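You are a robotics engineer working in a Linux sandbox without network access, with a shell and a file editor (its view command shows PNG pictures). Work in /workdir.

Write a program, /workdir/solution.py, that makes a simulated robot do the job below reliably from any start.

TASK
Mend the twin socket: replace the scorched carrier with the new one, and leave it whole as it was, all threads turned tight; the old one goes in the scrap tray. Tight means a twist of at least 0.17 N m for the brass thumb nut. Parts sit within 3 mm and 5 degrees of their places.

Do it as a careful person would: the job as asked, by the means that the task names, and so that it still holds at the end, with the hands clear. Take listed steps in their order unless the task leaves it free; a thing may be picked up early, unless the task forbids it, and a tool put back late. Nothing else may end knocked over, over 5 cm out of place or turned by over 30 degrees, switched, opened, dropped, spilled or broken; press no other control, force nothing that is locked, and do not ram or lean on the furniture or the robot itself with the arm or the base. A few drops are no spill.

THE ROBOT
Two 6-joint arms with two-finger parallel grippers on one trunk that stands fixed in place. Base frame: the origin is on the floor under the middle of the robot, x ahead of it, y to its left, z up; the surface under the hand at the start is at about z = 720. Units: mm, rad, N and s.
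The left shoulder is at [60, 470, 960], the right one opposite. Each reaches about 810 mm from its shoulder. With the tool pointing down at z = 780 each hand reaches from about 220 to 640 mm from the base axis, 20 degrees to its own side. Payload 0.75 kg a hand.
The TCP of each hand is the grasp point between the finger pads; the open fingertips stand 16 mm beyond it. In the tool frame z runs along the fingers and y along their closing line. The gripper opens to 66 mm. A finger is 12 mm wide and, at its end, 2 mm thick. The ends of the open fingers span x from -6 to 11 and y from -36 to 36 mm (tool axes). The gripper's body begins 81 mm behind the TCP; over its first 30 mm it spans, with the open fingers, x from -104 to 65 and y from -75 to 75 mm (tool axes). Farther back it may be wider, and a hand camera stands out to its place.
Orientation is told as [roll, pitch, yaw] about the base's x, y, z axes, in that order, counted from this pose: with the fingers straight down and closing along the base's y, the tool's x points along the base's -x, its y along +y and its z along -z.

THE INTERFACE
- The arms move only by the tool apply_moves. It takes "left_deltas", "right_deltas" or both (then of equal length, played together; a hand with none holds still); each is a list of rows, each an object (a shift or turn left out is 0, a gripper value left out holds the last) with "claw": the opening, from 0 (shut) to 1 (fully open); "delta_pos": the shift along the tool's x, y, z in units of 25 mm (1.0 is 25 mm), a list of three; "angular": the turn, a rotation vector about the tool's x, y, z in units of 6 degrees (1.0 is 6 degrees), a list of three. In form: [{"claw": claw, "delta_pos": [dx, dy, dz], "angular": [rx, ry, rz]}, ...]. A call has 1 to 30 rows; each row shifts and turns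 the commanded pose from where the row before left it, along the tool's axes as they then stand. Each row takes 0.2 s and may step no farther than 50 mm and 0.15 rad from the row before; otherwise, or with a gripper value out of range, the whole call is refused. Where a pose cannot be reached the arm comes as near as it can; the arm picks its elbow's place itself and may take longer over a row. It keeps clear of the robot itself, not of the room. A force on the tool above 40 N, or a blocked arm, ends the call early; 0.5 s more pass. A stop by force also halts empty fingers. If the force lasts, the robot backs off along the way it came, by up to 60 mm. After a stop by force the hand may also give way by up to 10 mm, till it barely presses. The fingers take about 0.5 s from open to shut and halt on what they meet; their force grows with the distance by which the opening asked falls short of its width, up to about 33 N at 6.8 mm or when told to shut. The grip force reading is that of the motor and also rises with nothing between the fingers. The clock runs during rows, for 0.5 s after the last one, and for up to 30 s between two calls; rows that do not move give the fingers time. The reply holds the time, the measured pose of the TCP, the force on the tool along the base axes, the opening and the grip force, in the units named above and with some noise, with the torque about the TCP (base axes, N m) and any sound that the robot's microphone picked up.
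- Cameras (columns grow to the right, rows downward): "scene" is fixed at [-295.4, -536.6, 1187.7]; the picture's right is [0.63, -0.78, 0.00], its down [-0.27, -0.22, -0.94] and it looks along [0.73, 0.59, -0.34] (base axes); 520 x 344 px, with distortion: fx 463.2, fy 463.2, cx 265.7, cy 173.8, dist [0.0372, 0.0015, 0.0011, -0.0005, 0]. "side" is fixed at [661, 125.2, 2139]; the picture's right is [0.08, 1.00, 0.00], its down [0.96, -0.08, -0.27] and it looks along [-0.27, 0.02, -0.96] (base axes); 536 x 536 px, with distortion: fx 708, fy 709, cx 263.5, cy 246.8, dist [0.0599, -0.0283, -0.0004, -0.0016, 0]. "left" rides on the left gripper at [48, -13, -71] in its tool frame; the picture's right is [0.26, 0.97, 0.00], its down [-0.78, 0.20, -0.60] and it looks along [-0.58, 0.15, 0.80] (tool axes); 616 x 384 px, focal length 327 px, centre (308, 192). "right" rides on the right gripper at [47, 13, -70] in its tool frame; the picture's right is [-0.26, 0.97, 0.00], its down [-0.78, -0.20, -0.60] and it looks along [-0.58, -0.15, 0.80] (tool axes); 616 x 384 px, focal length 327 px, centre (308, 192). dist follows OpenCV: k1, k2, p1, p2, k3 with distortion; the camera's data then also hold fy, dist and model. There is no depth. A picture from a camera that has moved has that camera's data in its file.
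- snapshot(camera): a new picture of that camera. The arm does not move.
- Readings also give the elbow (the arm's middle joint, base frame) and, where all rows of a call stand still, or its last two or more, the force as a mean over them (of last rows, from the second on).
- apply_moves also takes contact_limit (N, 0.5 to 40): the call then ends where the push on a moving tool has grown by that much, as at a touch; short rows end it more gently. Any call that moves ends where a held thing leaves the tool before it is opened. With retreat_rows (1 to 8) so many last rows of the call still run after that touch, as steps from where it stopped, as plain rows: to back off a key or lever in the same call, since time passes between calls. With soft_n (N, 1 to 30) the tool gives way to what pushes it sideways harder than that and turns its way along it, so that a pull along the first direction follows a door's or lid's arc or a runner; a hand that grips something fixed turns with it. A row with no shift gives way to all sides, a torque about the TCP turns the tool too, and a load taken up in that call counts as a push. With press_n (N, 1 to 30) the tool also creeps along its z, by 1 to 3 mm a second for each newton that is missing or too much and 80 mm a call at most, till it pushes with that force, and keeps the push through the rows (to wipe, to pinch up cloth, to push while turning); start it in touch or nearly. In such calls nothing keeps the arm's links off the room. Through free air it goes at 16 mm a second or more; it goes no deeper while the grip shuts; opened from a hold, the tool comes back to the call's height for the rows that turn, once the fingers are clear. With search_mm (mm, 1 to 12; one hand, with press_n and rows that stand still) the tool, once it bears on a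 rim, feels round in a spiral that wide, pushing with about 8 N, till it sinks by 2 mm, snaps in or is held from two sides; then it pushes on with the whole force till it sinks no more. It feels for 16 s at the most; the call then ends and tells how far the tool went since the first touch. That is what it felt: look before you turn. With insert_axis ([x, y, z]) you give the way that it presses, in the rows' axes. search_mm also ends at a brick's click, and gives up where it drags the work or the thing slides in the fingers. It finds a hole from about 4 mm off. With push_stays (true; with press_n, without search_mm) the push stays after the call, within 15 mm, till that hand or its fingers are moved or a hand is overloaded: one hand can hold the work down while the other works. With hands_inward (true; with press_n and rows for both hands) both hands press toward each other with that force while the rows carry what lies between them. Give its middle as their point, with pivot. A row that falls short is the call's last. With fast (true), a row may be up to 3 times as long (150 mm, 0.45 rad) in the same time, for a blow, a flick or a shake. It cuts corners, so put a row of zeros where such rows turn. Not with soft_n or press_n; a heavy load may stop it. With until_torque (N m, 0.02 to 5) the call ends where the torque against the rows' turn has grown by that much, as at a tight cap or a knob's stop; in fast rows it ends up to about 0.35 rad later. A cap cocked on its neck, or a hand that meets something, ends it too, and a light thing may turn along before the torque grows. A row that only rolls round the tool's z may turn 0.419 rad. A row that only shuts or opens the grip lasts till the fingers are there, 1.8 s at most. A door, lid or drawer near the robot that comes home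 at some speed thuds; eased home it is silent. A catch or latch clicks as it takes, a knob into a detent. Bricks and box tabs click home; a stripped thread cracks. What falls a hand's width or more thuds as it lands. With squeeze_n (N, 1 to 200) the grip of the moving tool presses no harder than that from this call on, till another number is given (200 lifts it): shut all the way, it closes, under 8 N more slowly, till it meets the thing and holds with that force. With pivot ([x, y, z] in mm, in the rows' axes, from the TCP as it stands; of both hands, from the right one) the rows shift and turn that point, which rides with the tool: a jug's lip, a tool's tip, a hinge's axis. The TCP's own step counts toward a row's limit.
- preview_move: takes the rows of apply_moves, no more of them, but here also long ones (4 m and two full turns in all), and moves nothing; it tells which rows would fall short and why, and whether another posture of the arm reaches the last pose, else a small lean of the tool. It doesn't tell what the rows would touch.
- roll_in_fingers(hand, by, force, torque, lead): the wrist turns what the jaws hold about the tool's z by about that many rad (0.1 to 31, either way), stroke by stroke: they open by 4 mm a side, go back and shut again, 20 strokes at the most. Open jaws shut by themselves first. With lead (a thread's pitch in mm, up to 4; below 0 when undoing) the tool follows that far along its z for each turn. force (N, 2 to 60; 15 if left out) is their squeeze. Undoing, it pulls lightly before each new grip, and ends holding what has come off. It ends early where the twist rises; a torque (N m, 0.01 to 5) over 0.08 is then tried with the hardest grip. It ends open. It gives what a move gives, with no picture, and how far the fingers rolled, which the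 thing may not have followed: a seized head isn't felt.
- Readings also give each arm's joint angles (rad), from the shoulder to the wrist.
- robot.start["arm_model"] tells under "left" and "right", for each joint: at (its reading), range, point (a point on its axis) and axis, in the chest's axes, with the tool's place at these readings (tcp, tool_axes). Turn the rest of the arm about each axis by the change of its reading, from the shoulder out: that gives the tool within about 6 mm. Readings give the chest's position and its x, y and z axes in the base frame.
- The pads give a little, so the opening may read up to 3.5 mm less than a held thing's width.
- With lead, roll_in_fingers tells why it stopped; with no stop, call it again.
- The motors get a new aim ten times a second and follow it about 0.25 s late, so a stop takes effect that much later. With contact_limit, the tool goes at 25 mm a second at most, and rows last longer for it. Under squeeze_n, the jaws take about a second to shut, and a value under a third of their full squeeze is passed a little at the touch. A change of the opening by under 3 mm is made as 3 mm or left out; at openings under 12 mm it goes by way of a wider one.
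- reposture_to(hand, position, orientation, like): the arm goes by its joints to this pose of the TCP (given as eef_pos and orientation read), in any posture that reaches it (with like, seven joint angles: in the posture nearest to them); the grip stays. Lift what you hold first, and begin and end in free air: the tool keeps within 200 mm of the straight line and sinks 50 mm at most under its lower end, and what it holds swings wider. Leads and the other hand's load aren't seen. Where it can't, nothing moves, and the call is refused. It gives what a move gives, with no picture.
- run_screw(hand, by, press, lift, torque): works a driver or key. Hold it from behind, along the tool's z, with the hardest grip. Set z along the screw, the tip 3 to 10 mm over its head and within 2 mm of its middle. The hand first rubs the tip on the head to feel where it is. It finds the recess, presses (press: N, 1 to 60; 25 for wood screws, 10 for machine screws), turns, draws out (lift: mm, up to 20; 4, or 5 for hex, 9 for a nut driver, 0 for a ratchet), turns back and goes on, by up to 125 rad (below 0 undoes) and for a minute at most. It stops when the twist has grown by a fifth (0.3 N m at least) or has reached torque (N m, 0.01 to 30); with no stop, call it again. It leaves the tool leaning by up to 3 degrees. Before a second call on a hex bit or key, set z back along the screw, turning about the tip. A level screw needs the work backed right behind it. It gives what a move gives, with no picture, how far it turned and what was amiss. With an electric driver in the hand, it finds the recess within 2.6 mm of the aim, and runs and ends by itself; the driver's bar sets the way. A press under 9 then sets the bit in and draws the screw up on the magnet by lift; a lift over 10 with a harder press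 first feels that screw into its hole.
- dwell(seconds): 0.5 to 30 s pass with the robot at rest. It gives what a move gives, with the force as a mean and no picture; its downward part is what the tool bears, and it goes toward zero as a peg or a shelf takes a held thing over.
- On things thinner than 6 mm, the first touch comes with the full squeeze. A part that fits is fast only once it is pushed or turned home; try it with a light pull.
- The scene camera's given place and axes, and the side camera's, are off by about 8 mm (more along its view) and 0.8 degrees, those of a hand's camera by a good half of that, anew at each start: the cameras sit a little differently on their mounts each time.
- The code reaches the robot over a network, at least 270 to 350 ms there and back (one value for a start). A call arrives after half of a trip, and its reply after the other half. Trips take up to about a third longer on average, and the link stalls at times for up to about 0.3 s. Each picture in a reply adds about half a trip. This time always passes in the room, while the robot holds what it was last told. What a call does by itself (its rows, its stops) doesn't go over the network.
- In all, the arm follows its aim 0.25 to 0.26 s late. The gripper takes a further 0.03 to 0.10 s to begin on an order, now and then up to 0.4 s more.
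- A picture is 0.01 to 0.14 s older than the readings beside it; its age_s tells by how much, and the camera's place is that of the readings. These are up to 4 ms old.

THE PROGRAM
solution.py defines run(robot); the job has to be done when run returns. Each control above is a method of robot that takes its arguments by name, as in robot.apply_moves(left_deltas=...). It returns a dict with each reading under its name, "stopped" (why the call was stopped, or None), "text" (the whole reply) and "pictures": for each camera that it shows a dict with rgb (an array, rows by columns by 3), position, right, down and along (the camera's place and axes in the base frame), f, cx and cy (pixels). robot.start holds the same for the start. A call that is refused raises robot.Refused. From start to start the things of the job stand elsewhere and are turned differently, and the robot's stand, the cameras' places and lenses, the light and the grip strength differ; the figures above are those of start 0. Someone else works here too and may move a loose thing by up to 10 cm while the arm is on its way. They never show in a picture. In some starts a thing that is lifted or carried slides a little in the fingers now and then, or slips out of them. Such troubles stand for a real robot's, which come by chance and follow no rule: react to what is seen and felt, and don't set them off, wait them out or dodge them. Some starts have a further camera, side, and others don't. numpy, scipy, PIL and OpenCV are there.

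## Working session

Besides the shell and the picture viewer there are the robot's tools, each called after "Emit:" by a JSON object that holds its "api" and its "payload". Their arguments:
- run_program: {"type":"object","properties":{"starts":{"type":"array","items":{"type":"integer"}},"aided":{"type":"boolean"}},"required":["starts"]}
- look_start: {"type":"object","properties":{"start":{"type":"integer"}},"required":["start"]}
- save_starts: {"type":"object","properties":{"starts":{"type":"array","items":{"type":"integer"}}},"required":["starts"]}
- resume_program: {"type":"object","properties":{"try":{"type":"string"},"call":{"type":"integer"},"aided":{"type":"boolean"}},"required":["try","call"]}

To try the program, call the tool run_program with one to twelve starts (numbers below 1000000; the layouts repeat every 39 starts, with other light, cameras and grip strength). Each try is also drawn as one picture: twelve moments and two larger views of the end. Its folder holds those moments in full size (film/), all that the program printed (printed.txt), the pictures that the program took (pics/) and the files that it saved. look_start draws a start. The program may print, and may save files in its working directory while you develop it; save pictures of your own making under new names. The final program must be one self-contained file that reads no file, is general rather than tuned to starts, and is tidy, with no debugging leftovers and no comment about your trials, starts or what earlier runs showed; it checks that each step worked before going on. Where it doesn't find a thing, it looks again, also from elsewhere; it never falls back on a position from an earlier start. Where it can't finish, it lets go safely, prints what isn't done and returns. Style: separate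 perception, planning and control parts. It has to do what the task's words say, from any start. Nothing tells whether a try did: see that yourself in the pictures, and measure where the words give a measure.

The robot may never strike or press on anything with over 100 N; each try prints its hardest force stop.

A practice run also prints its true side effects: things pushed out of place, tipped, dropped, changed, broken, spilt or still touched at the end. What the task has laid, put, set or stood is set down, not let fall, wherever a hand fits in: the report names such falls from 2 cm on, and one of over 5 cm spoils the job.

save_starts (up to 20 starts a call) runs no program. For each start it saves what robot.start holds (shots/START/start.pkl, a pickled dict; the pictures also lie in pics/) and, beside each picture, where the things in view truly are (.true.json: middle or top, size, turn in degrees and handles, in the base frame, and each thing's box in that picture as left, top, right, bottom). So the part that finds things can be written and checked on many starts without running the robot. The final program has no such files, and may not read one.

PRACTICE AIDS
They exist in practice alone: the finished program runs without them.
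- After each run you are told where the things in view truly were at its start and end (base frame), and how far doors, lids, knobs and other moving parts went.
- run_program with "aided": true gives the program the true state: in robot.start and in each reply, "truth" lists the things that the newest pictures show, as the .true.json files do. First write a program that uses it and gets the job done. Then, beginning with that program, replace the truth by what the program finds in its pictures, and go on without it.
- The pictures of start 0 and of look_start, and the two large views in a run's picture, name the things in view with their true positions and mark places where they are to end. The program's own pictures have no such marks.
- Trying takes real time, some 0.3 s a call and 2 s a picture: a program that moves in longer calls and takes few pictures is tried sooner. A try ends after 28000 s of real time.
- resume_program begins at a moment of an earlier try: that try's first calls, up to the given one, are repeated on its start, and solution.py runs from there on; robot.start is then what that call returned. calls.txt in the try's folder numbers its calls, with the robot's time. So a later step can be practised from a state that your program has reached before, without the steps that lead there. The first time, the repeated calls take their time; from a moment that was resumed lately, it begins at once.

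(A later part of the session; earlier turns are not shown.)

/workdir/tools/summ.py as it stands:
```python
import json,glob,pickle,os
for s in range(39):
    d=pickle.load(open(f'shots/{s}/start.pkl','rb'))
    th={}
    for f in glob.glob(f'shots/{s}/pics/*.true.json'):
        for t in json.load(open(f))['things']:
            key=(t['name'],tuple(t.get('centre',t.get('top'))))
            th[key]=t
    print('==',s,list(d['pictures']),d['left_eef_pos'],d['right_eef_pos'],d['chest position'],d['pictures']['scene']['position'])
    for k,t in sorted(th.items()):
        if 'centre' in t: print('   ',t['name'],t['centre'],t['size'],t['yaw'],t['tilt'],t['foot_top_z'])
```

```bash
cd /workdir; sed -i "s/print('   ',t\['name'\],t\['centre'\],t\['size'\],t\['yaw'\],t\['tilt'\],t\['foot_top_z'\])/print('   ',t['name'],t['centre'],t.get('size'),t.get('yaw'),t.get('tilt'),t.get('foot_top_z'), {k:v for k,v in t.items() if k not in ('name','centre','size','yaw','tilt','foot_top_z','box')} or '')/" tools/summ.py; python3 tools/summ.py > summ.txt;  cut -d'[' -f1 summ.txt | grep -v == | sort | uniq -c; for n in == "socket block" "socket cover" "new carrier" "scrap tray" "spares board" leaflet; do grep -- "$n" summ.txt; done
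```

```text
     78     brass thumb nut 
     39     clothes peg 
     35     contact bar 
     31     cream plug of the power strip 
      2     grey and orange lead of the power strip 
     27     leaflet 
     39     new carrier 
     39     scrap tray 
     39     socket block 
     39     socket cover 
     39     spares board 
     19     tape drawer 
     17     tool drawer 
      2     white power strip 
== 0 ['scene', 'right', 'left', 'side'] [343.9, 83.2, 976.2] [354.5, -222.7, 1058.3] [-0.0, 0.1, 960.0] [-295.4 -536.6 1187.7]
== 1 ['scene', 'right', 'left', 'side'] [416.7, 362.3, 981.3] [287.2, -36.7, 1040.7] [-0.2, -0.0, 959.8] [-267.9 -521.7 1179. ]
== 2 ['scene', 'right', 'left', 'side'] [405.9, 415.1, 1057.5] [289.3, 5.6, 943.2] [-0.2, -0.1, 960.3] [  84.8 1126.3 1174.4]
== 3 ['scene', 'right', 'left', 'side'] [402.4, 419.1, 1000.4] [288.3, 18.9, 942.6] [-0.1, 0.1, 960.0] [ 257.8 1047.5 1209.3]
== 4 ['scene', 'right', 'left', 'side'] [352.5, 15.1, 970.0] [381.5, -259.9, 988.8] [0.1, 0.1, 959.9] [ 244.2 1114.3 1084.2]
== 5 ['scene', 'right', 'left', 'side'] [288.6, 32.3, 1056.2] [416.4, -298.3, 1041.5] [0.1, -0.1, 960.1] [ 145.6  898.2 1222.2]
== 6 ['scene', 'right', 'left', 'side'] [325.2, 140.5, 1052.8] [443.0, -266.8, 1006.1] [0.1, 0.1, 960.1] [ 135.  1015.6 1218. ]
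== 7 ['scene', 'right', 'left', 'side'] [388.0, 325.0, 976.0] [351.7, -39.3, 987.9] [0.1, -0.1, 960.0] [ 137.2  960.5 1133. ]
== 8 ['scene', 'right', 'left', 'side'] [422.5, 383.0, 990.7] [289.2, -14.1, 943.6] [-0.1, -0.1, 960.0] [  53.4 1376.3 1349.6]
== 9 ['scene', 'right', 'left', 'side'] [348.2, 461.8, 975.6] [288.9, 15.3, 942.9] [-0.0, 0.2, 960.1] [-306.9 -465.3 1272.7]
== 10 ['scene', 'right', 'left', 'side'] [355.4, 392.3, 1048.8] [353.4, 11.1, 965.7] [0.1, 0.1, 960.0] [-148.7 -553.4 1059.2]
== 11 ['scene', 'right', 'left', 'side'] [344.4, 295.5, 977.3] [289.4, -15.9, 1015.6] [0.0, -0.2, 960.0] [-483.  -650.4 1427.8]
== 12 ['scene', 'right', 'left', 'side'] [348.9, 297.8, 1012.0] [289.8, 4.9, 990.7] [0.2, -0.1, 960.1] [ 241.5 1392.4 1399.5]
== 13 ['scene', 'right', 'left', 'side'] [340.1, 243.5, 1047.5] [286.0, -51.0, 1040.1] [0.0, 0.1, 960.0] [-387.1 1076.2 1272. ]
== 14 ['scene', 'right', 'left', 'side'] [387.1, 272.0, 996.4] [344.3, -83.5, 1006.7] [0.1, -0.0, 960.2] [  20.   827.  1200.2]
== 15 ['scene', 'right', 'left', 'side'] [346.6, 234.8, 1055.6] [272.7, -98.3, 1073.3] [0.1, -0.1, 959.9] [ 346.7 1043.7 1242. ]
== 16 ['scene', 'right', 'left', 'side'] [354.4, 222.7, 1036.0] [338.3, -104.6, 997.6] [0.1, 0.0, 959.9] [-212.5 -554.6 1255.1]
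== 17 ['scene', 'right', 'left', 'side'] [337.9, 383.1, 1049.4] [288.6, 17.1, 942.1] [0.0, 0.1, 960.1] [-344.  -254.9 1270.9]
== 18 ['scene', 'right', 'left', 'side'] [383.0, 356.0, 1019.8] [353.5, -9.5, 962.6] [0.1, -0.1, 959.8] [ -89.7  945.5 1128.9]
== 19 ['scene', 'right', 'left', 'side'] [412.1, 371.1, 990.0] [289.3, -7.4, 943.1] [-0.0, -0.1, 959.9] [ 124.7 1045.4 1259.9]
== 20 ['scene', 'right', 'left', 'side'] [330.3, 128.0, 1001.9] [313.5, -164.9, 1068.0] [0.1, 0.0, 960.1] [  228.  -1053.6  1220.4]
== 21 ['scene', 'right', 'left', 'side'] [357.2, 262.4, 1056.7] [283.2, -60.8, 1049.1] [0.0, 0.1, 959.8] [ 555.   918.2 1153.4]
== 22 ['scene', 'right', 'left', 'side'] [435.1, 285.9, 1007.7] [284.8, -56.4, 1051.3] [-0.1, 0.1, 959.9] [ 128.6 1091.8 1209.3]
== 23 ['scene', 'right', 'left', 'side'] [337.6, 106.7, 1005.1] [321.2, -148.5, 1046.7] [-0.1, 0.1, 960.1] [  44.1 -734.9 1086.6]
== 24 ['scene', 'right', 'left', 'side'] [449.2, 334.9, 1041.7] [276.4, -86.5, 1056.2] [-0.0, -0.1, 959.9] [ 327.9 -672.3 1104.3]
== 25 ['scene', 'right', 'left', 'side'] [362.8, 287.4, 1059.9] [287.3, -39.4, 1057.9] [0.0, -0.1, 960.2] [ -62.9 1042.8 1168.8]
== 26 ['scene', 'right', 'left', 'side'] [411.9, 434.4, 977.9] [288.2, 22.3, 942.1] [-0.0, -0.0, 960.1] [ 199.8  979.6 1242.8]
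== 27 ['scene', 'right', 'left', 'side'] [400.0, 242.7, 1030.3] [323.2, -145.2, 1053.0] [0.1, -0.0, 960.1] [-234.9 -486.9 1247. ]
== 28 ['scene', 'right', 'left', 'side'] [338.7, 343.1, 993.2] [288.8, 12.5, 943.3] [0.1, 0.2, 960.1] [  85.2 1044.4 1030.4]
== 29 ['scene', 'right', 'left', 'side'] [408.5, 258.6, 978.6] [340.1, -98.2, 985.5] [0.0, -0.0, 960.0] [ 157.6  975.6 1215.4]
== 30 ['scene', 'right', 'left', 'side'] [371.3, 321.5, 1071.9] [288.8, -15.3, 942.7] [0.1, -0.1, 960.2] [ 140.  1010.9 1043.9]
== 31 ['scene', 'right', 'left', 'side'] [370.7, 444.1, 976.9] [289.6, 5.9, 1051.0] [-0.2, -0.1, 959.9] [-155.8 -505.5 1166.2]
== 32 ['scene', 'right', 'left', 'side'] [352.2, 269.6, 1000.8] [281.8, -68.6, 1060.2] [0.0, 0.2, 960.0] [ 132.1 1032.9 1175.5]
== 33 ['scene', 'right', 'left', 'side'] [352.1, 225.8, 1073.4] [338.5, -103.5, 1040.8] [-0.0, 0.0, 959.8] [  85.6  991.1 1222.3]
== 34 ['scene', 'right', 'left', 'side'] [308.5, 174.7, 1066.0] [351.7, -38.2, 1011.9] [0.0, 0.1, 959.9] [ 165.6  991.4 1175.4]
== 35 ['scene', 'right', 'left', 'side'] [370.5, 334.4, 986.3] [289.3, 9.7, 1037.9] [-0.1, 0.1, 959.9] [-134.4 -463.1 1160.1]
== 36 ['scene', 'right', 'left', 'side'] [329.1, 130.2, 1018.0] [320.0, -151.4, 1043.0] [0.0, 0.1, 959.9] [ 143.9 1069.4 1048.8]
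== 37 ['scene', 'right', 'left', 'side'] [363.4, 207.8, 1029.3] [352.2, -38.8, 974.3] [-0.0, -0.1, 959.9] [ 102.4 1270.7 1406.9]
== 38 ['scene', 'right', 'left', 'side'] [371.2, 455.6, 991.5] [289.7, -13.8, 1070.2] [0.1, 0.0, 960.0] [ 206.4 1069.1 1278.8]
    socket block [429.0, 2.0, 757.0] [200.0, 100.0, 74.0] -96.0 0 [720.0, 794.0] 
    socket block [449.0, 162.0, 757.0] [200.0, 100.0, 74.0] -93.0 0 [720.0, 794.0] 
    socket block [423.0, 219.0, 757.0] [200.0, 100.0, 74.0] -109.0 0 [720.0, 794.0] 
    socket block [526.0, 327.0, 757.0] [200.0, 100.0, 74.0] -85.0 0 [720.0, 794.0] 
    socket block [463.0, -90.0, 757.0] [200.0, 100.0, 74.0] -87.0 0 [720.0, 794.0] 
    socket block [451.0, -31.0, 757.0] [200.0, 100.0, 74.0] -84.0 0 [720.0, 794.0] 
    socket block [433.0, 10.0, 757.0] [200.0, 100.0, 74.0] -86.0 0 [720.0, 794.0] 
    socket block [381.0, 194.0, 757.0] [200.0, 100.0, 74.0] -73.0 0 [720.0, 794.0] 
    socket block [475.0, 188.0, 757.0] [200.0, 100.0, 74.0] -84.0 0 [720.0, 794.0] 
    socket block [467.0, 342.0, 757.0] [200.0, 100.0, 74.0] -91.0 0 [720.0, 794.0] 
    socket block [470.0, 224.0, 757.0] [200.0, 100.0, 74.0] -88.0 0 [720.0, 794.0] 
    socket block [425.0, 185.0, 757.0] [200.0, 100.0, 74.0] -82.0 0 [720.0, 794.0] 
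    socket block [404.0, 238.0, 757.0] [200.0, 100.0, 74.0] -93.0 0 [720.0, 794.0] 
    socket block [508.0, 183.0, 757.0] [200.0, 100.0, 74.0] -102.0 0 [720.0, 794.0] 
    socket block [537.0, 198.0, 757.0] [200.0, 100.0, 74.0] -96.0 0 [720.0, 794.0] 
    socket block [414.0, 113.0, 757.0] [200.0, 100.0, 74.0] -87.0 0 [720.0, 794.0] 
    socket block [474.0, 111.0, 757.0] [200.0, 100.0, 74.0] -76.0 0 [720.0, 794.0] 
    socket block [354.0, 243.0, 757.0] [200.0, 100.0, 74.0] -106.0 0 [720.0, 794.0] 
    socket block [489.0, 298.0, 757.0] [200.0, 100.0, 74.0] -87.0 0 [720.0, 794.0] 
    socket block [579.0, 228.0, 757.0] [200.0, 100.0, 74.0] -72.0 0 [720.0, 794.0] 
    socket block [429.0, -10.0, 757.0] [200.0, 100.0, 74.0] -81.0 0 [720.0, 794.0] 
    socket block [416.0, 135.0, 757.0] [200.0, 100.0, 74.0] -99.0 0 [720.0, 794.0] 
    socket block [390.0, 81.0, 757.0] [200.0, 100.0, 74.0] -92.0 0 [720.0, 794.0] 
    socket block [446.0, 40.0, 757.0] [200.0, 100.0, 74.0] -84.0 0 [720.0, 794.0] 
    socket block [480.0, 143.0, 757.0] [200.0, 100.0, 74.0] -77.0 0 [720.0, 794.0] 
    socket block [431.0, 138.0, 757.0] [200.0, 100.0, 74.0] -92.0 0 [720.0, 794.0] 
    socket block [274.0, 192.0, 757.0] [200.0, 100.0, 74.0] -82.0 0 [720.0, 794.0] 
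    socket block [462.0, 76.0, 757.0] [200.0, 100.0, 74.0] -78.0 0 [720.0, 794.0] 
    socket block [382.0, 238.0, 757.0] [200.0, 100.0, 74.0] -94.0 0 [720.0, 794.0] 
    socket block [223.0, 104.0, 757.0] [200.0, 100.0, 74.0] -91.0 0 [720.0, 794.0] 
    socket block [533.0, 247.0, 757.0] [200.0, 100.0, 74.0] -110.0 0 [720.0, 794.0] 
    socket block [460.0, 261.0, 757.0] [200.0, 100.0, 74.0] -98.0 0 [720.0, 794.0] 
    socket block [521.0, 158.0, 757.0] [200.0, 100.0, 74.0] -85.0 0 [720.0, 794.0] 
    socket block [571.0, 165.0, 757.0] [200.0, 100.0, 74.0] -92.0 0 [720.0, 794.0] 
    socket block [439.0, 158.0, 757.0] [200.0, 100.0, 74.0] -98.0 0 [720.0, 794.0] 
    socket block [570.0, 274.0, 757.0] [200.0, 100.0, 74.0] -101.0 0 [720.0, 794.0] 
    socket block [477.0, 68.0, 757.0] [200.0, 100.0, 74.0] -116.0 0 [720.0, 794.0] 
    socket block [525.0, 159.0, 757.0] [200.0, 100.0, 74.0] -96.0 0 [720.0, 794.0] 
    socket block [387.0, 240.0, 757.0] [200.0, 100.0, 74.0] -96.0 0 [720.0, 794.0] 
    socket cover [429.0, 2.0, 760.0] [152.0, 58.0, 40.0] -96.0 0 [740.0, 780.0] 
    socket cover [449.0, 162.0, 760.0] [152.0, 58.0, 40.0] -93.0 0 [740.0, 780.0] 
    socket cover [423.0, 219.0, 760.0] [152.0, 58.0, 40.0] -109.0 0 [740.0, 780.0] 
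    socket cover [526.0, 327.0, 760.0] [152.0, 58.0, 40.0] -85.0 0 [740.0, 780.0] 
    socket cover [463.0, -90.0, 760.0] [152.0, 58.0, 40.0] -87.0 0 [740.0, 780.0] 
    socket cover [451.0, -31.0, 760.0] [152.0, 58.0, 40.0] -84.0 0 [740.0, 780.0] 
    socket cover [433.0, 10.0, 760.0] [152.0, 58.0, 40.0] -86.0 0 [740.0, 780.0] 
    socket cover [381.0, 194.0, 760.0] [152.0, 58.0, 40.0] -73.0 0 [740.0, 780.0] 
    socket cover [475.0, 188.0, 760.0] [152.0, 58.0, 40.0] -84.0 0 [740.0, 780.0] 
    socket cover [467.0, 342.0, 760.0] [152.0, 58.0, 40.0] -91.0 0 [740.0, 780.0] 
    socket cover [470.0, 224.0, 760.0] [152.0, 58.0, 40.0] -88.0 0 [740.0, 780.0] 
    socket cover [425.0, 185.0, 760.0] [152.0, 58.0, 40.0] -82.0 0 [740.0, 780.0] 
    socket cover [404.0, 238.0, 760.0] [152.0, 58.0, 40.0] -93.0 0 [740.0, 780.0] 
    socket cover [508.0, 183.0, 760.0] [152.0, 58.0, 40.0] -102.0 0 [740.0, 780.0] 
    socket cover [537.0, 198.0, 760.0] [152.0, 58.0, 40.0] -96.0 0 [740.0, 780.0] 
    socket cover [414.0, 113.0, 760.0] [152.0, 58.0, 40.0] -87.0 0 [740.0, 780.0] 
    socket cover [474.0, 111.0, 760.0] [152.0, 58.0, 40.0] -76.0 0 [740.0, 780.0] 
    socket cover [354.0, 243.0, 760.0] [152.0, 58.0, 40.0] -106.0 0 [740.0, 780.0] 
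    socket cover [489.0, 298.0, 760.0] [152.0, 58.0, 40.0] -87.0 0 [740.0, 780.0] 
    socket cover [579.0, 228.0, 760.0] [152.0, 58.0, 40.0] -72.0 0 [740.0, 780.0] 
    socket cover [429.0, -10.0, 760.0] [152.0, 58.0, 40.0] -81.0 0 [740.0, 780.0] 
    socket cover [416.0, 135.0, 760.0] [152.0, 58.0, 40.0] -99.0 0 [740.0, 780.0] 
    socket cover [390.0, 81.0, 760.0] [152.0, 58.0, 40.0] -92.0 0 [740.0, 780.0] 
    socket cover [446.0, 40.0, 760.0] [152.0, 58.0, 40.0] -84.0 0 [740.0, 780.0] 
    socket cover [480.0, 143.0, 760.0] [152.0, 58.0, 40.0] -77.0 0 [740.0, 780.0] 
    socket cover [431.0, 138.0, 760.0] [152.0, 58.0, 40.0] -92.0 0 [740.0, 780.0] 
    socket cover [274.0, 192.0, 760.0] [152.0, 58.0, 40.0] -82.0 0 [740.0, 780.0] 
    socket cover [462.0, 76.0, 760.0] [152.0, 58.0, 40.0] -78.0 0 [740.0, 780.0] 
    socket cover [382.0, 238.0, 760.0] [152.0, 58.0, 40.0] -94.0 0 [740.0, 780.0] 
    socket cover [223.0, 104.0, 760.0] [152.0, 58.0, 40.0] -91.0 0 [740.0, 780.0] 
    socket cover [533.0, 247.0, 760.0] [152.0, 58.0, 40.0] -110.0 0 [740.0, 780.0] 
    socket cover [460.0, 261.0, 760.0] [152.0, 58.0, 40.0] -98.0 0 [740.0, 780.0] 
    socket cover [521.0, 158.0, 760.0] [152.0, 58.0, 40.0] -85.0 0 [740.0, 780.0] 
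    socket cover [571.0, 165.0, 760.0] [152.0, 58.0, 40.0] -92.0 0 [740.0, 780.0] 
    socket cover [439.0, 158.0, 760.0] [152.0, 58.0, 40.0] -98.0 0 [740.0, 780.0] 
    socket cover [570.0, 274.0, 760.0] [152.0, 58.0, 40.0] -101.0 0 [740.0, 780.0] 
    socket cover [477.0, 68.0, 760.0] [152.0, 58.0, 40.0] -116.0 0 [740.0, 780.0] 
    socket cover [525.0, 159.0, 760.0] [152.0, 58.0, 40.0] -96.0 0 [740.0, 780.0] 
    socket cover [387.0, 240.0, 760.0] [152.0, 58.0, 40.0] -96.0 0 [740.0, 780.0] 
    new carrier [295.0, 258.0, 733.0] [72.0, 42.0, 17.0] -101.0 6 [720.0, 745.0] 
    new carrier [355.0, 506.0, 732.0] [72.0, 42.0, 17.0] -22.0 7 [720.0, 744.0] 
    new carrier [345.0, 418.0, 734.0] [72.0, 42.0, 17.0] 94.0 0 [726.0, 743.0] 
    new carrier [327.0, 463.0, 734.0] [72.0, 42.0, 17.0] -143.0 0 [726.0, 743.0] 
    new carrier [301.0, 349.0, 734.0] [72.0, 42.0, 17.0] -102.0 0 [726.0, 743.0] 
    new carrier [277.0, 343.0, 734.0] [72.0, 42.0, 17.0] -162.0 0 [726.0, 743.0] 
    new carrier [262.0, 376.0, 732.0] [72.0, 42.0, 17.0] -87.0 9 [720.0, 743.0] 
    new carrier [344.0, 386.0, 734.0] [72.0, 42.0, 17.0] -21.0 8 [720.0, 748.0] 
    new carrier [362.0, 444.0, 734.0] [72.0, 42.0, 17.0] -105.0 9 [720.0, 749.0] 
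    new carrier [294.0, 327.0, 734.0] [72.0, 42.0, 17.0] 136.0 8 [720.0, 747.0] 
    new carrier [306.0, 362.0, 734.0] [72.0, 42.0, 17.0] -167.0 0 [726.0, 743.0] 
    new carrier [337.0, 458.0, 734.0] [72.0, 42.0, 17.0] 24.0 0 [726.0, 743.0] 
    new carrier [379.0, 404.0, 732.0] [72.0, 42.0, 17.0] -67.0 7 [720.0, 744.0] 
    new carrier [351.0, 457.0, 734.0] [72.0, 42.0, 17.0] 84.0 0 [726.0, 743.0] 
    new carrier [329.0, 237.0, 734.0] [72.0, 42.0, 17.0] -108.0 0 [726.0, 743.0] 
    new carrier [251.0, 428.0, 734.0] [72.0, 42.0, 17.0] 20.0 0 [726.0, 743.0] 
    new carrier [383.0, 333.0, 734.0] [72.0, 42.0, 17.0] -173.0 0 [726.0, 743.0] 
    new carrier [402.0, 458.0, 732.0] [72.0, 42.0, 17.0] 38.0 5 [720.0, 745.0] 
    new carrier [424.0, 530.0, 732.0] [72.0, 42.0, 17.0] -106.0 7 [720.0, 745.0] 
    new carrier [373.0, 358.0, 734.0] [72.0, 42.0, 17.0] -3.0 8 [720.0, 748.0] 
    new carrier [278.0, 311.0, 734.0] [72.0, 42.0, 17.0] -153.0 12 [720.0, 749.0] 
    new carrier [245.0, 391.0, 733.0] [72.0, 42.0, 17.0] -135.0 7 [720.0, 747.0] 
    new carrier [336.0, 438.0, 733.0] [72.0, 42.0, 17.0] 121.0 9 [720.0, 746.0] 
    new carrier [270.0, 256.0, 728.0] [72.0, 42.0, 17.0] 25.0 0 [720.0, 737.0] 
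    new carrier [358.0, 398.0, 732.0] [72.0, 42.0, 17.0] 98.0 6 [720.0, 745.0] 
    new carrier [259.0, 449.0, 734.0] [72.0, 42.0, 17.0] 120.0 0 [726.0, 743.0] 
    new carrier [311.0, 462.0, 734.0] [72.0, 42.0, 17.0] 111.0 8 [720.0, 747.0] 
    new carrier [351.0, 389.0, 733.0] [72.0, 42.0, 17.0] -51.0 7 [720.0, 746.0] 
    new carrier [342.0, 425.0, 732.0] [72.0, 42.0, 17.0] 37.0 6 [720.0, 745.0] 
    new carrier [317.0, 350.0, 734.0] [72.0, 42.0, 17.0] -142.0 0 [726.0, 743.0] 
    new carrier [429.0, 461.0, 734.0] [72.0, 42.0, 17.0] -41.0 0 [726.0, 743.0] 
    new carrier [310.0, 515.0, 732.0] [72.0, 42.0, 17.0] 150.0 6 [720.0, 744.0] 
    new carrier [367.0, 326.0, 732.0] [72.0, 42.0, 17.0] -59.0 5 [720.0, 745.0] 
    new carrier [355.0, 330.0, 734.0] [72.0, 42.0, 17.0] 56.0 8 [720.0, 748.0] 
    new carrier [296.0, 253.0, 733.0] [72.0, 42.0, 17.0] -19.0 6 [720.0, 745.0] 
    new carrier [392.0, 524.0, 734.0] [72.0, 42.0, 17.0] 62.0 0 [726.0, 743.0] 
    new carrier [385.0, 335.0, 733.0] [72.0, 42.0, 17.0] -11.0 6 [720.0, 746.0] 
    new carrier [404.0, 404.0, 734.0] [72.0, 42.0, 17.0] -19.0 0 [726.0, 743.0] 
    new carrier [285.0, 412.0, 734.0] [72.0, 42.0, 17.0] -1.0 0 [726.0, 743.0] 
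    scrap tray [331.0, -231.0, 734.0] [140.0, 110.0, 28.0] -93.0 0 [720.0, 748.0] 
    scrap tray [264.0, -130.0, 734.0] [140.0, 110.0, 28.0] -63.0 0 [720.0, 748.0] 
    scrap tray [332.0, -83.0, 734.0] [140.0, 110.0, 28.0] -82.0 0 [720.0, 748.0] 
    scrap tray [446.0, -87.0, 734.0] [140.0, 110.0, 28.0] -121.0 0 [720.0, 748.0] 
    scrap tray [265.0, -197.0, 734.0] [140.0, 110.0, 28.0] -56.0 0 [720.0, 748.0] 
    scrap tray [385.0, -321.0, 734.0] [140.0, 110.0, 28.0] -95.0 0 [720.0, 748.0] 
    scrap tray [262.0, -153.0, 734.0] [140.0, 110.0, 28.0] -68.0 0 [720.0, 748.0] 
    scrap tray [413.0, -138.0, 734.0] [140.0, 110.0, 28.0] -72.0 0 [720.0, 748.0] 
    scrap tray [384.0, -44.0, 734.0] [140.0, 110.0, 28.0] -125.0 0 [720.0, 748.0] 
    scrap tray [300.0, -197.0, 734.0] [140.0, 110.0, 28.0] -100.0 0 [720.0, 748.0] 
    scrap tray [324.0, -79.0, 734.0] [140.0, 110.0, 28.0] -120.0 0 [720.0, 748.0] 
    scrap tray [301.0, -95.0, 734.0] [140.0, 110.0, 28.0] -68.0 0 [720.0, 748.0] 
    scrap tray [416.0, -98.0, 734.0] [140.0, 110.0, 28.0] -65.0 0 [720.0, 748.0] 
    scrap tray [339.0, -128.0, 734.0] [140.0, 110.0, 28.0] -76.0 0 [720.0, 748.0] 
    scrap tray [432.0, -217.0, 734.0] [140.0, 110.0, 28.0] -55.0 0 [720.0, 748.0] 
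    scrap tray [287.0, -134.0, 734.0] [140.0, 110.0, 28.0] -124.0 0 [720.0, 748.0] 
    scrap tray [389.0, -244.0, 734.0] [140.0, 110.0, 28.0] -110.0 0 [720.0, 748.0] 
    scrap tray [432.0, -79.0, 734.0] [140.0, 110.0, 28.0] -98.0 0 [720.0, 748.0] 
    scrap tray [517.0, -92.0, 734.0] [140.0, 110.0, 28.0] -108.0 0 [720.0, 748.0] 
    scrap tray [371.0, -29.0, 734.0] [140.0, 110.0, 28.0] -89.0 0 [720.0, 748.0] 
    scrap tray [270.0, -120.0, 734.0] [140.0, 110.0, 28.0] -94.0 0 [720.0, 748.0] 
    scrap tray [341.0, -233.0, 734.0] [140.0, 110.0, 28.0] -84.0 0 [720.0, 748.0] 
    scrap tray [245.0, -53.0, 734.0] [140.0, 110.0, 28.0] -86.0 0 [720.0, 748.0] 
    scrap tray [358.0, -189.0, 734.0] [140.0, 110.0, 28.0] -56.0 0 [720.0, 748.0] 
    scrap tray [364.0, -114.0, 734.0] [140.0, 110.0, 28.0] -56.0 0 [720.0, 748.0] 
    scrap tray [320.0, -102.0, 734.0] [140.0, 110.0, 28.0] -123.0 0 [720.0, 748.0] 
    scrap tray [339.0, -147.0, 734.0] [140.0, 110.0, 28.0] -113.0 0 [720.0, 748.0] 
    scrap tray [351.0, -178.0, 734.0] [140.0, 110.0, 28.0] -79.0 0 [720.0, 748.0] 
    scrap tray [390.0, -70.0, 734.0] [140.0, 110.0, 28.0] -100.0 0 [720.0, 748.0] 
    scrap tray [336.0, -207.0, 734.0] [140.0, 110.0, 28.0] -97.0 0 [720.0, 748.0] 
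    scrap tray [427.0, -129.0, 734.0] [140.0, 110.0, 28.0] -62.0 0 [720.0, 748.0] 
    scrap tray [364.0, -91.0, 734.0] [140.0, 110.0, 28.0] -71.0 0 [720.0, 748.0] 
    scrap tray [385.0, -153.0, 734.0] [140.0, 110.0, 28.0] -95.0 0 [720.0, 748.0] 
    scrap tray [417.0, -148.0, 734.0] [140.0, 110.0, 28.0] -121.0 0 [720.0, 748.0] 
    scrap tray [367.0, -189.0, 734.0] [140.0, 110.0, 28.0] -60.0 0 [720.0, 748.0] 
    scrap tray [476.0, -120.0, 734.0] [140.0, 110.0, 28.0] -110.0 0 [720.0, 748.0] 
    scrap tray [272.0, -134.0, 734.0] [140.0, 110.0, 28.0] -88.0 0 [720.0, 748.0] 
    scrap tray [432.0, -112.0, 734.0] [140.0, 110.0, 28.0] -110.0 0 [720.0, 748.0] 
    scrap tray [333.0, -144.0, 734.0] [140.0, 110.0, 28.0] -123.0 0 [720.0, 748.0] 
    spares board [358.0, 323.0, 723.0] [120.0, 90.0, 6.0] -104.0 0 [720.0, 726.0] 
    spares board [307.0, 441.0, 723.0] [120.0, 90.0, 6.0] -123.0 0 [720.0, 726.0] 
    spares board [333.0, 447.0, 723.0] [120.0, 90.0, 6.0] -65.0 0 [720.0, 726.0] 
    spares board [340.0, 421.0, 723.0] [120.0, 90.0, 6.0] -105.0 0 [720.0, 726.0] 
    spares board [329.0, 334.0, 723.0] [120.0, 90.0, 6.0] -84.0 0 [720.0, 726.0] 
    spares board [305.0, 318.0, 723.0] [120.0, 90.0, 6.0] -100.0 0 [720.0, 726.0] 
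    spares board [326.0, 345.0, 723.0] [120.0, 90.0, 6.0] -89.0 0 [720.0, 726.0] 
    spares board [392.0, 383.0, 723.0] [120.0, 90.0, 6.0] -92.0 0 [720.0, 726.0] 
    spares board [300.0, 465.0, 723.0] [120.0, 90.0, 6.0] -65.0 0 [720.0, 726.0] 
    spares board [345.0, 318.0, 723.0] [120.0, 90.0, 6.0] -89.0 0 [720.0, 726.0] 
    spares board [299.0, 399.0, 723.0] [120.0, 90.0, 6.0] -87.0 0 [720.0, 726.0] 
    spares board [284.0, 434.0, 723.0] [120.0, 90.0, 6.0] -124.0 0 [720.0, 726.0] 
    spares board [440.0, 433.0, 723.0] [120.0, 90.0, 6.0] -76.0 0 [720.0, 726.0] 
    spares board [376.0, 409.0, 723.0] [120.0, 90.0, 6.0] -110.0 0 [720.0, 726.0] 
    spares board [356.0, 264.0, 723.0] [120.0, 90.0, 6.0] -114.0 0 [720.0, 726.0] 
    spares board [295.0, 429.0, 723.0] [120.0, 90.0, 6.0] -76.0 0 [720.0, 726.0] 
    spares board [410.0, 338.0, 723.0] [120.0, 90.0, 6.0] -120.0 0 [720.0, 726.0] 
    spares board [332.0, 451.0, 723.0] [120.0, 90.0, 6.0] -80.0 0 [720.0, 726.0] 
    spares board [491.0, 517.0, 723.0] [120.0, 90.0, 6.0] -81.0 0 [720.0, 726.0] 
    spares board [403.0, 398.0, 723.0] [120.0, 90.0, 6.0] -55.0 0 [720.0, 726.0] 
    spares board [230.0, 362.0, 723.0] [120.0, 90.0, 6.0] -75.0 0 [720.0, 726.0] 
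    spares board [257.0, 314.0, 723.0] [120.0, 90.0, 6.0] -108.0 0 [720.0, 726.0] 
    spares board [272.0, 457.0, 723.0] [120.0, 90.0, 6.0] -74.0 0 [720.0, 726.0] 
    spares board [353.0, 308.0, 723.0] [120.0, 90.0, 6.0] -85.0 0 [720.0, 726.0] 
    spares board [335.0, 480.0, 723.0] [120.0, 90.0, 6.0] -89.0 0 [720.0, 726.0] 
    spares board [223.0, 485.0, 723.0] [120.0, 90.0, 6.0] -83.0 0 [720.0, 726.0] 
    spares board [346.0, 404.0, 723.0] [120.0, 90.0, 6.0] -66.0 0 [720.0, 726.0] 
    spares board [408.0, 412.0, 723.0] [120.0, 90.0, 6.0] -89.0 0 [720.0, 726.0] 
    spares board [296.0, 481.0, 723.0] [120.0, 90.0, 6.0] -116.0 0 [720.0, 726.0] 
    spares board [347.0, 311.0, 723.0] [120.0, 90.0, 6.0] -85.0 0 [720.0, 726.0] 
    spares board [411.0, 483.0, 723.0] [120.0, 90.0, 6.0] -113.0 0 [720.0, 726.0] 
    spares board [264.0, 460.0, 723.0] [120.0, 90.0, 6.0] -55.0 0 [720.0, 726.0] 
    spares board [396.0, 417.0, 723.0] [120.0, 90.0, 6.0] -79.0 0 [720.0, 726.0] 
    spares board [361.0, 394.0, 723.0] [120.0, 90.0, 6.0] -105.0 0 [720.0, 726.0] 
    spares board [267.0, 323.0, 723.0] [120.0, 90.0, 6.0] -74.0 0 [720.0, 726.0] 
    spares board [422.0, 480.0, 723.0] [120.0, 90.0, 6.0] -67.0 0 [720.0, 726.0] 
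    spares board [314.0, 322.0, 723.0] [120.0, 90.0, 6.0] -114.0 0 [720.0, 726.0] 
    spares board [415.0, 346.0, 723.0] [120.0, 90.0, 6.0] -96.0 0 [720.0, 726.0] 
    spares board [251.0, 454.0, 723.0] [120.0, 90.0, 6.0] -97.0 0 [720.0, 726.0] 
    leaflet [633.0, 353.0, 853.0] [420.0, 193.0, 265.0] -96.0 0 [720.0, 985.0] 
    leaflet [634.0, 464.0, 853.0] [420.0, 193.0, 265.0] -92.0 0 [720.0, 985.0] 
    leaflet [640.0, 522.0, 853.0] [420.0, 193.0, 265.0] -92.0 0 [720.0, 985.0] 
    leaflet [720.0, 444.0, 853.0] [420.0, 193.0, 265.0] -92.0 0 [720.0, 985.0] 
    leaflet [563.0, 381.0, 853.0] [420.0, 193.0, 265.0] -106.0 0 [720.0, 985.0] 
    leaflet [626.0, 345.0, 853.0] [420.0, 193.0, 265.0] -93.0 0 [720.0, 985.0] 
    leaflet [686.0, 464.0, 853.0] [420.0, 193.0, 265.0] -95.0 0 [720.0, 985.0] 
    leaflet [682.0, 375.0, 853.0] [420.0, 193.0, 265.0] -105.0 0 [720.0, 985.0] 
    leaflet [640.0, 490.0, 853.0] [420.0, 193.0, 265.0] -90.0 0 [720.0, 985.0] 
    leaflet [637.0, 481.0, 853.0] [420.0, 193.0, 265.0] -91.0 0 [720.0, 985.0] 
    leaflet [694.0, 455.0, 853.0] [420.0, 193.0, 265.0] -106.0 0 [720.0, 985.0] 
    leaflet [714.0, 294.0, 853.0] [420.0, 193.0, 265.0] -91.0 0 [720.0, 985.0] 
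    leaflet [661.0, 383.0, 853.0] [420.0, 193.0, 265.0] -107.0 0 [720.0, 985.0] 
    leaflet [673.0, 347.0, 853.0] [420.0, 193.0, 265.0] -89.0 0 [720.0, 985.0] 
    leaflet [654.0, 413.0, 853.0] [420.0, 193.0, 265.0] -101.0 0 [720.0, 985.0] 
    leaflet [705.0, 516.0, 853.0] [420.0, 193.0, 265.0] -80.0 0 [720.0, 985.0] 
    leaflet [598.0, 330.0, 853.0] [420.0, 193.0, 265.0] -91.0 0 [720.0, 985.0] 
    leaflet [614.0, 437.0, 853.0] [420.0, 193.0, 265.0] -102.0 0 [720.0, 985.0] 
    leaflet [671.0, 315.0, 853.0] [420.0, 193.0, 265.0] -91.0 0 [720.0, 985.0] 
    leaflet [578.0, 510.0, 853.0] [420.0, 193.0, 265.0] -71.0 0 [720.0, 985.0] 
    leaflet [530.0, 520.0, 853.0] [420.0, 193.0, 265.0] -84.0 0 [720.0, 985.0] 
    leaflet [554.0, 363.0, 853.0] [420.0, 193.0, 265.0] -97.0 0 [720.0, 985.0] 
    leaflet [670.0, 424.0, 853.0] [420.0, 193.0, 265.0] -86.0 0 [720.0, 985.0] 
    leaflet [609.0, 408.0, 853.0] [420.0, 193.0, 265.0] -101.0 0 [720.0, 985.0] 
    leaflet [611.0, 319.0, 853.0] [420.0, 193.0, 265.0] -99.0 0 [720.0, 985.0] 
    leaflet [640.0, 490.0, 853.0] [420.0, 193.0, 265.0] -90.0 0 [720.0, 985.0] 
    leaflet [641.0, 472.0, 853.0] [420.0, 193.0, 265.0] -97.0 0 [720.0, 985.0] 
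```

```bash
cd /workdir; cat > tools/mont.py <<'E'
import sys
from PIL import Image, ImageDraw
def mont(files,out,cols=3,scale=1.0,labels=None):
    ims=[Image.open(f).convert('RGB') if isinstance(f,str) else Image.fromarray(f) for f in files]
    ims=[i.resize((int(i.width*scale),int(i.height*scale)),Image.LANCZOS) for i in ims]
    w=max(i.width for i in ims);h=max(i.height for i in ims)
    rows=(len(ims)+cols-1)//cols
    M=Image.new('RGB',(w*cols,h*rows))
    for k,i in enumerate(ims):
        M.paste(i,((k%cols)*w,(k//cols)*h))
        lab=labels[k] if labels else (files[k][-28:] if isinstance(files[k],str) else str(k))
        ImageDraw.Draw(M).text(((k%cols)*w+3,(k//cols)*h+3),lab,fill=(255,255,0))
    M.save(out)
if __name__=='__main__':
    mont(sys.argv[4:],sys.argv[1],int(sys.argv[2]),float(sys.argv[3]))
E
python3 tools/mont.py /tmp/m1.png 4 0.8 shots/{0,1,2,3,4,5,6,7,8,9,10,11}/pics/000_side.png
python3 tools/mont.py /tmp/m2.png 3 1 shots/{0,1,2,3,4,5,6,7,8,9,10,11}/pics/000_scene.png
python3 tools/mont.py /tmp/m3.png 3 0.9 shots/{0,1,2,3,4,5,6,7,8,9,10,11}/pics/000_left.png
```

```text
(no output)
```

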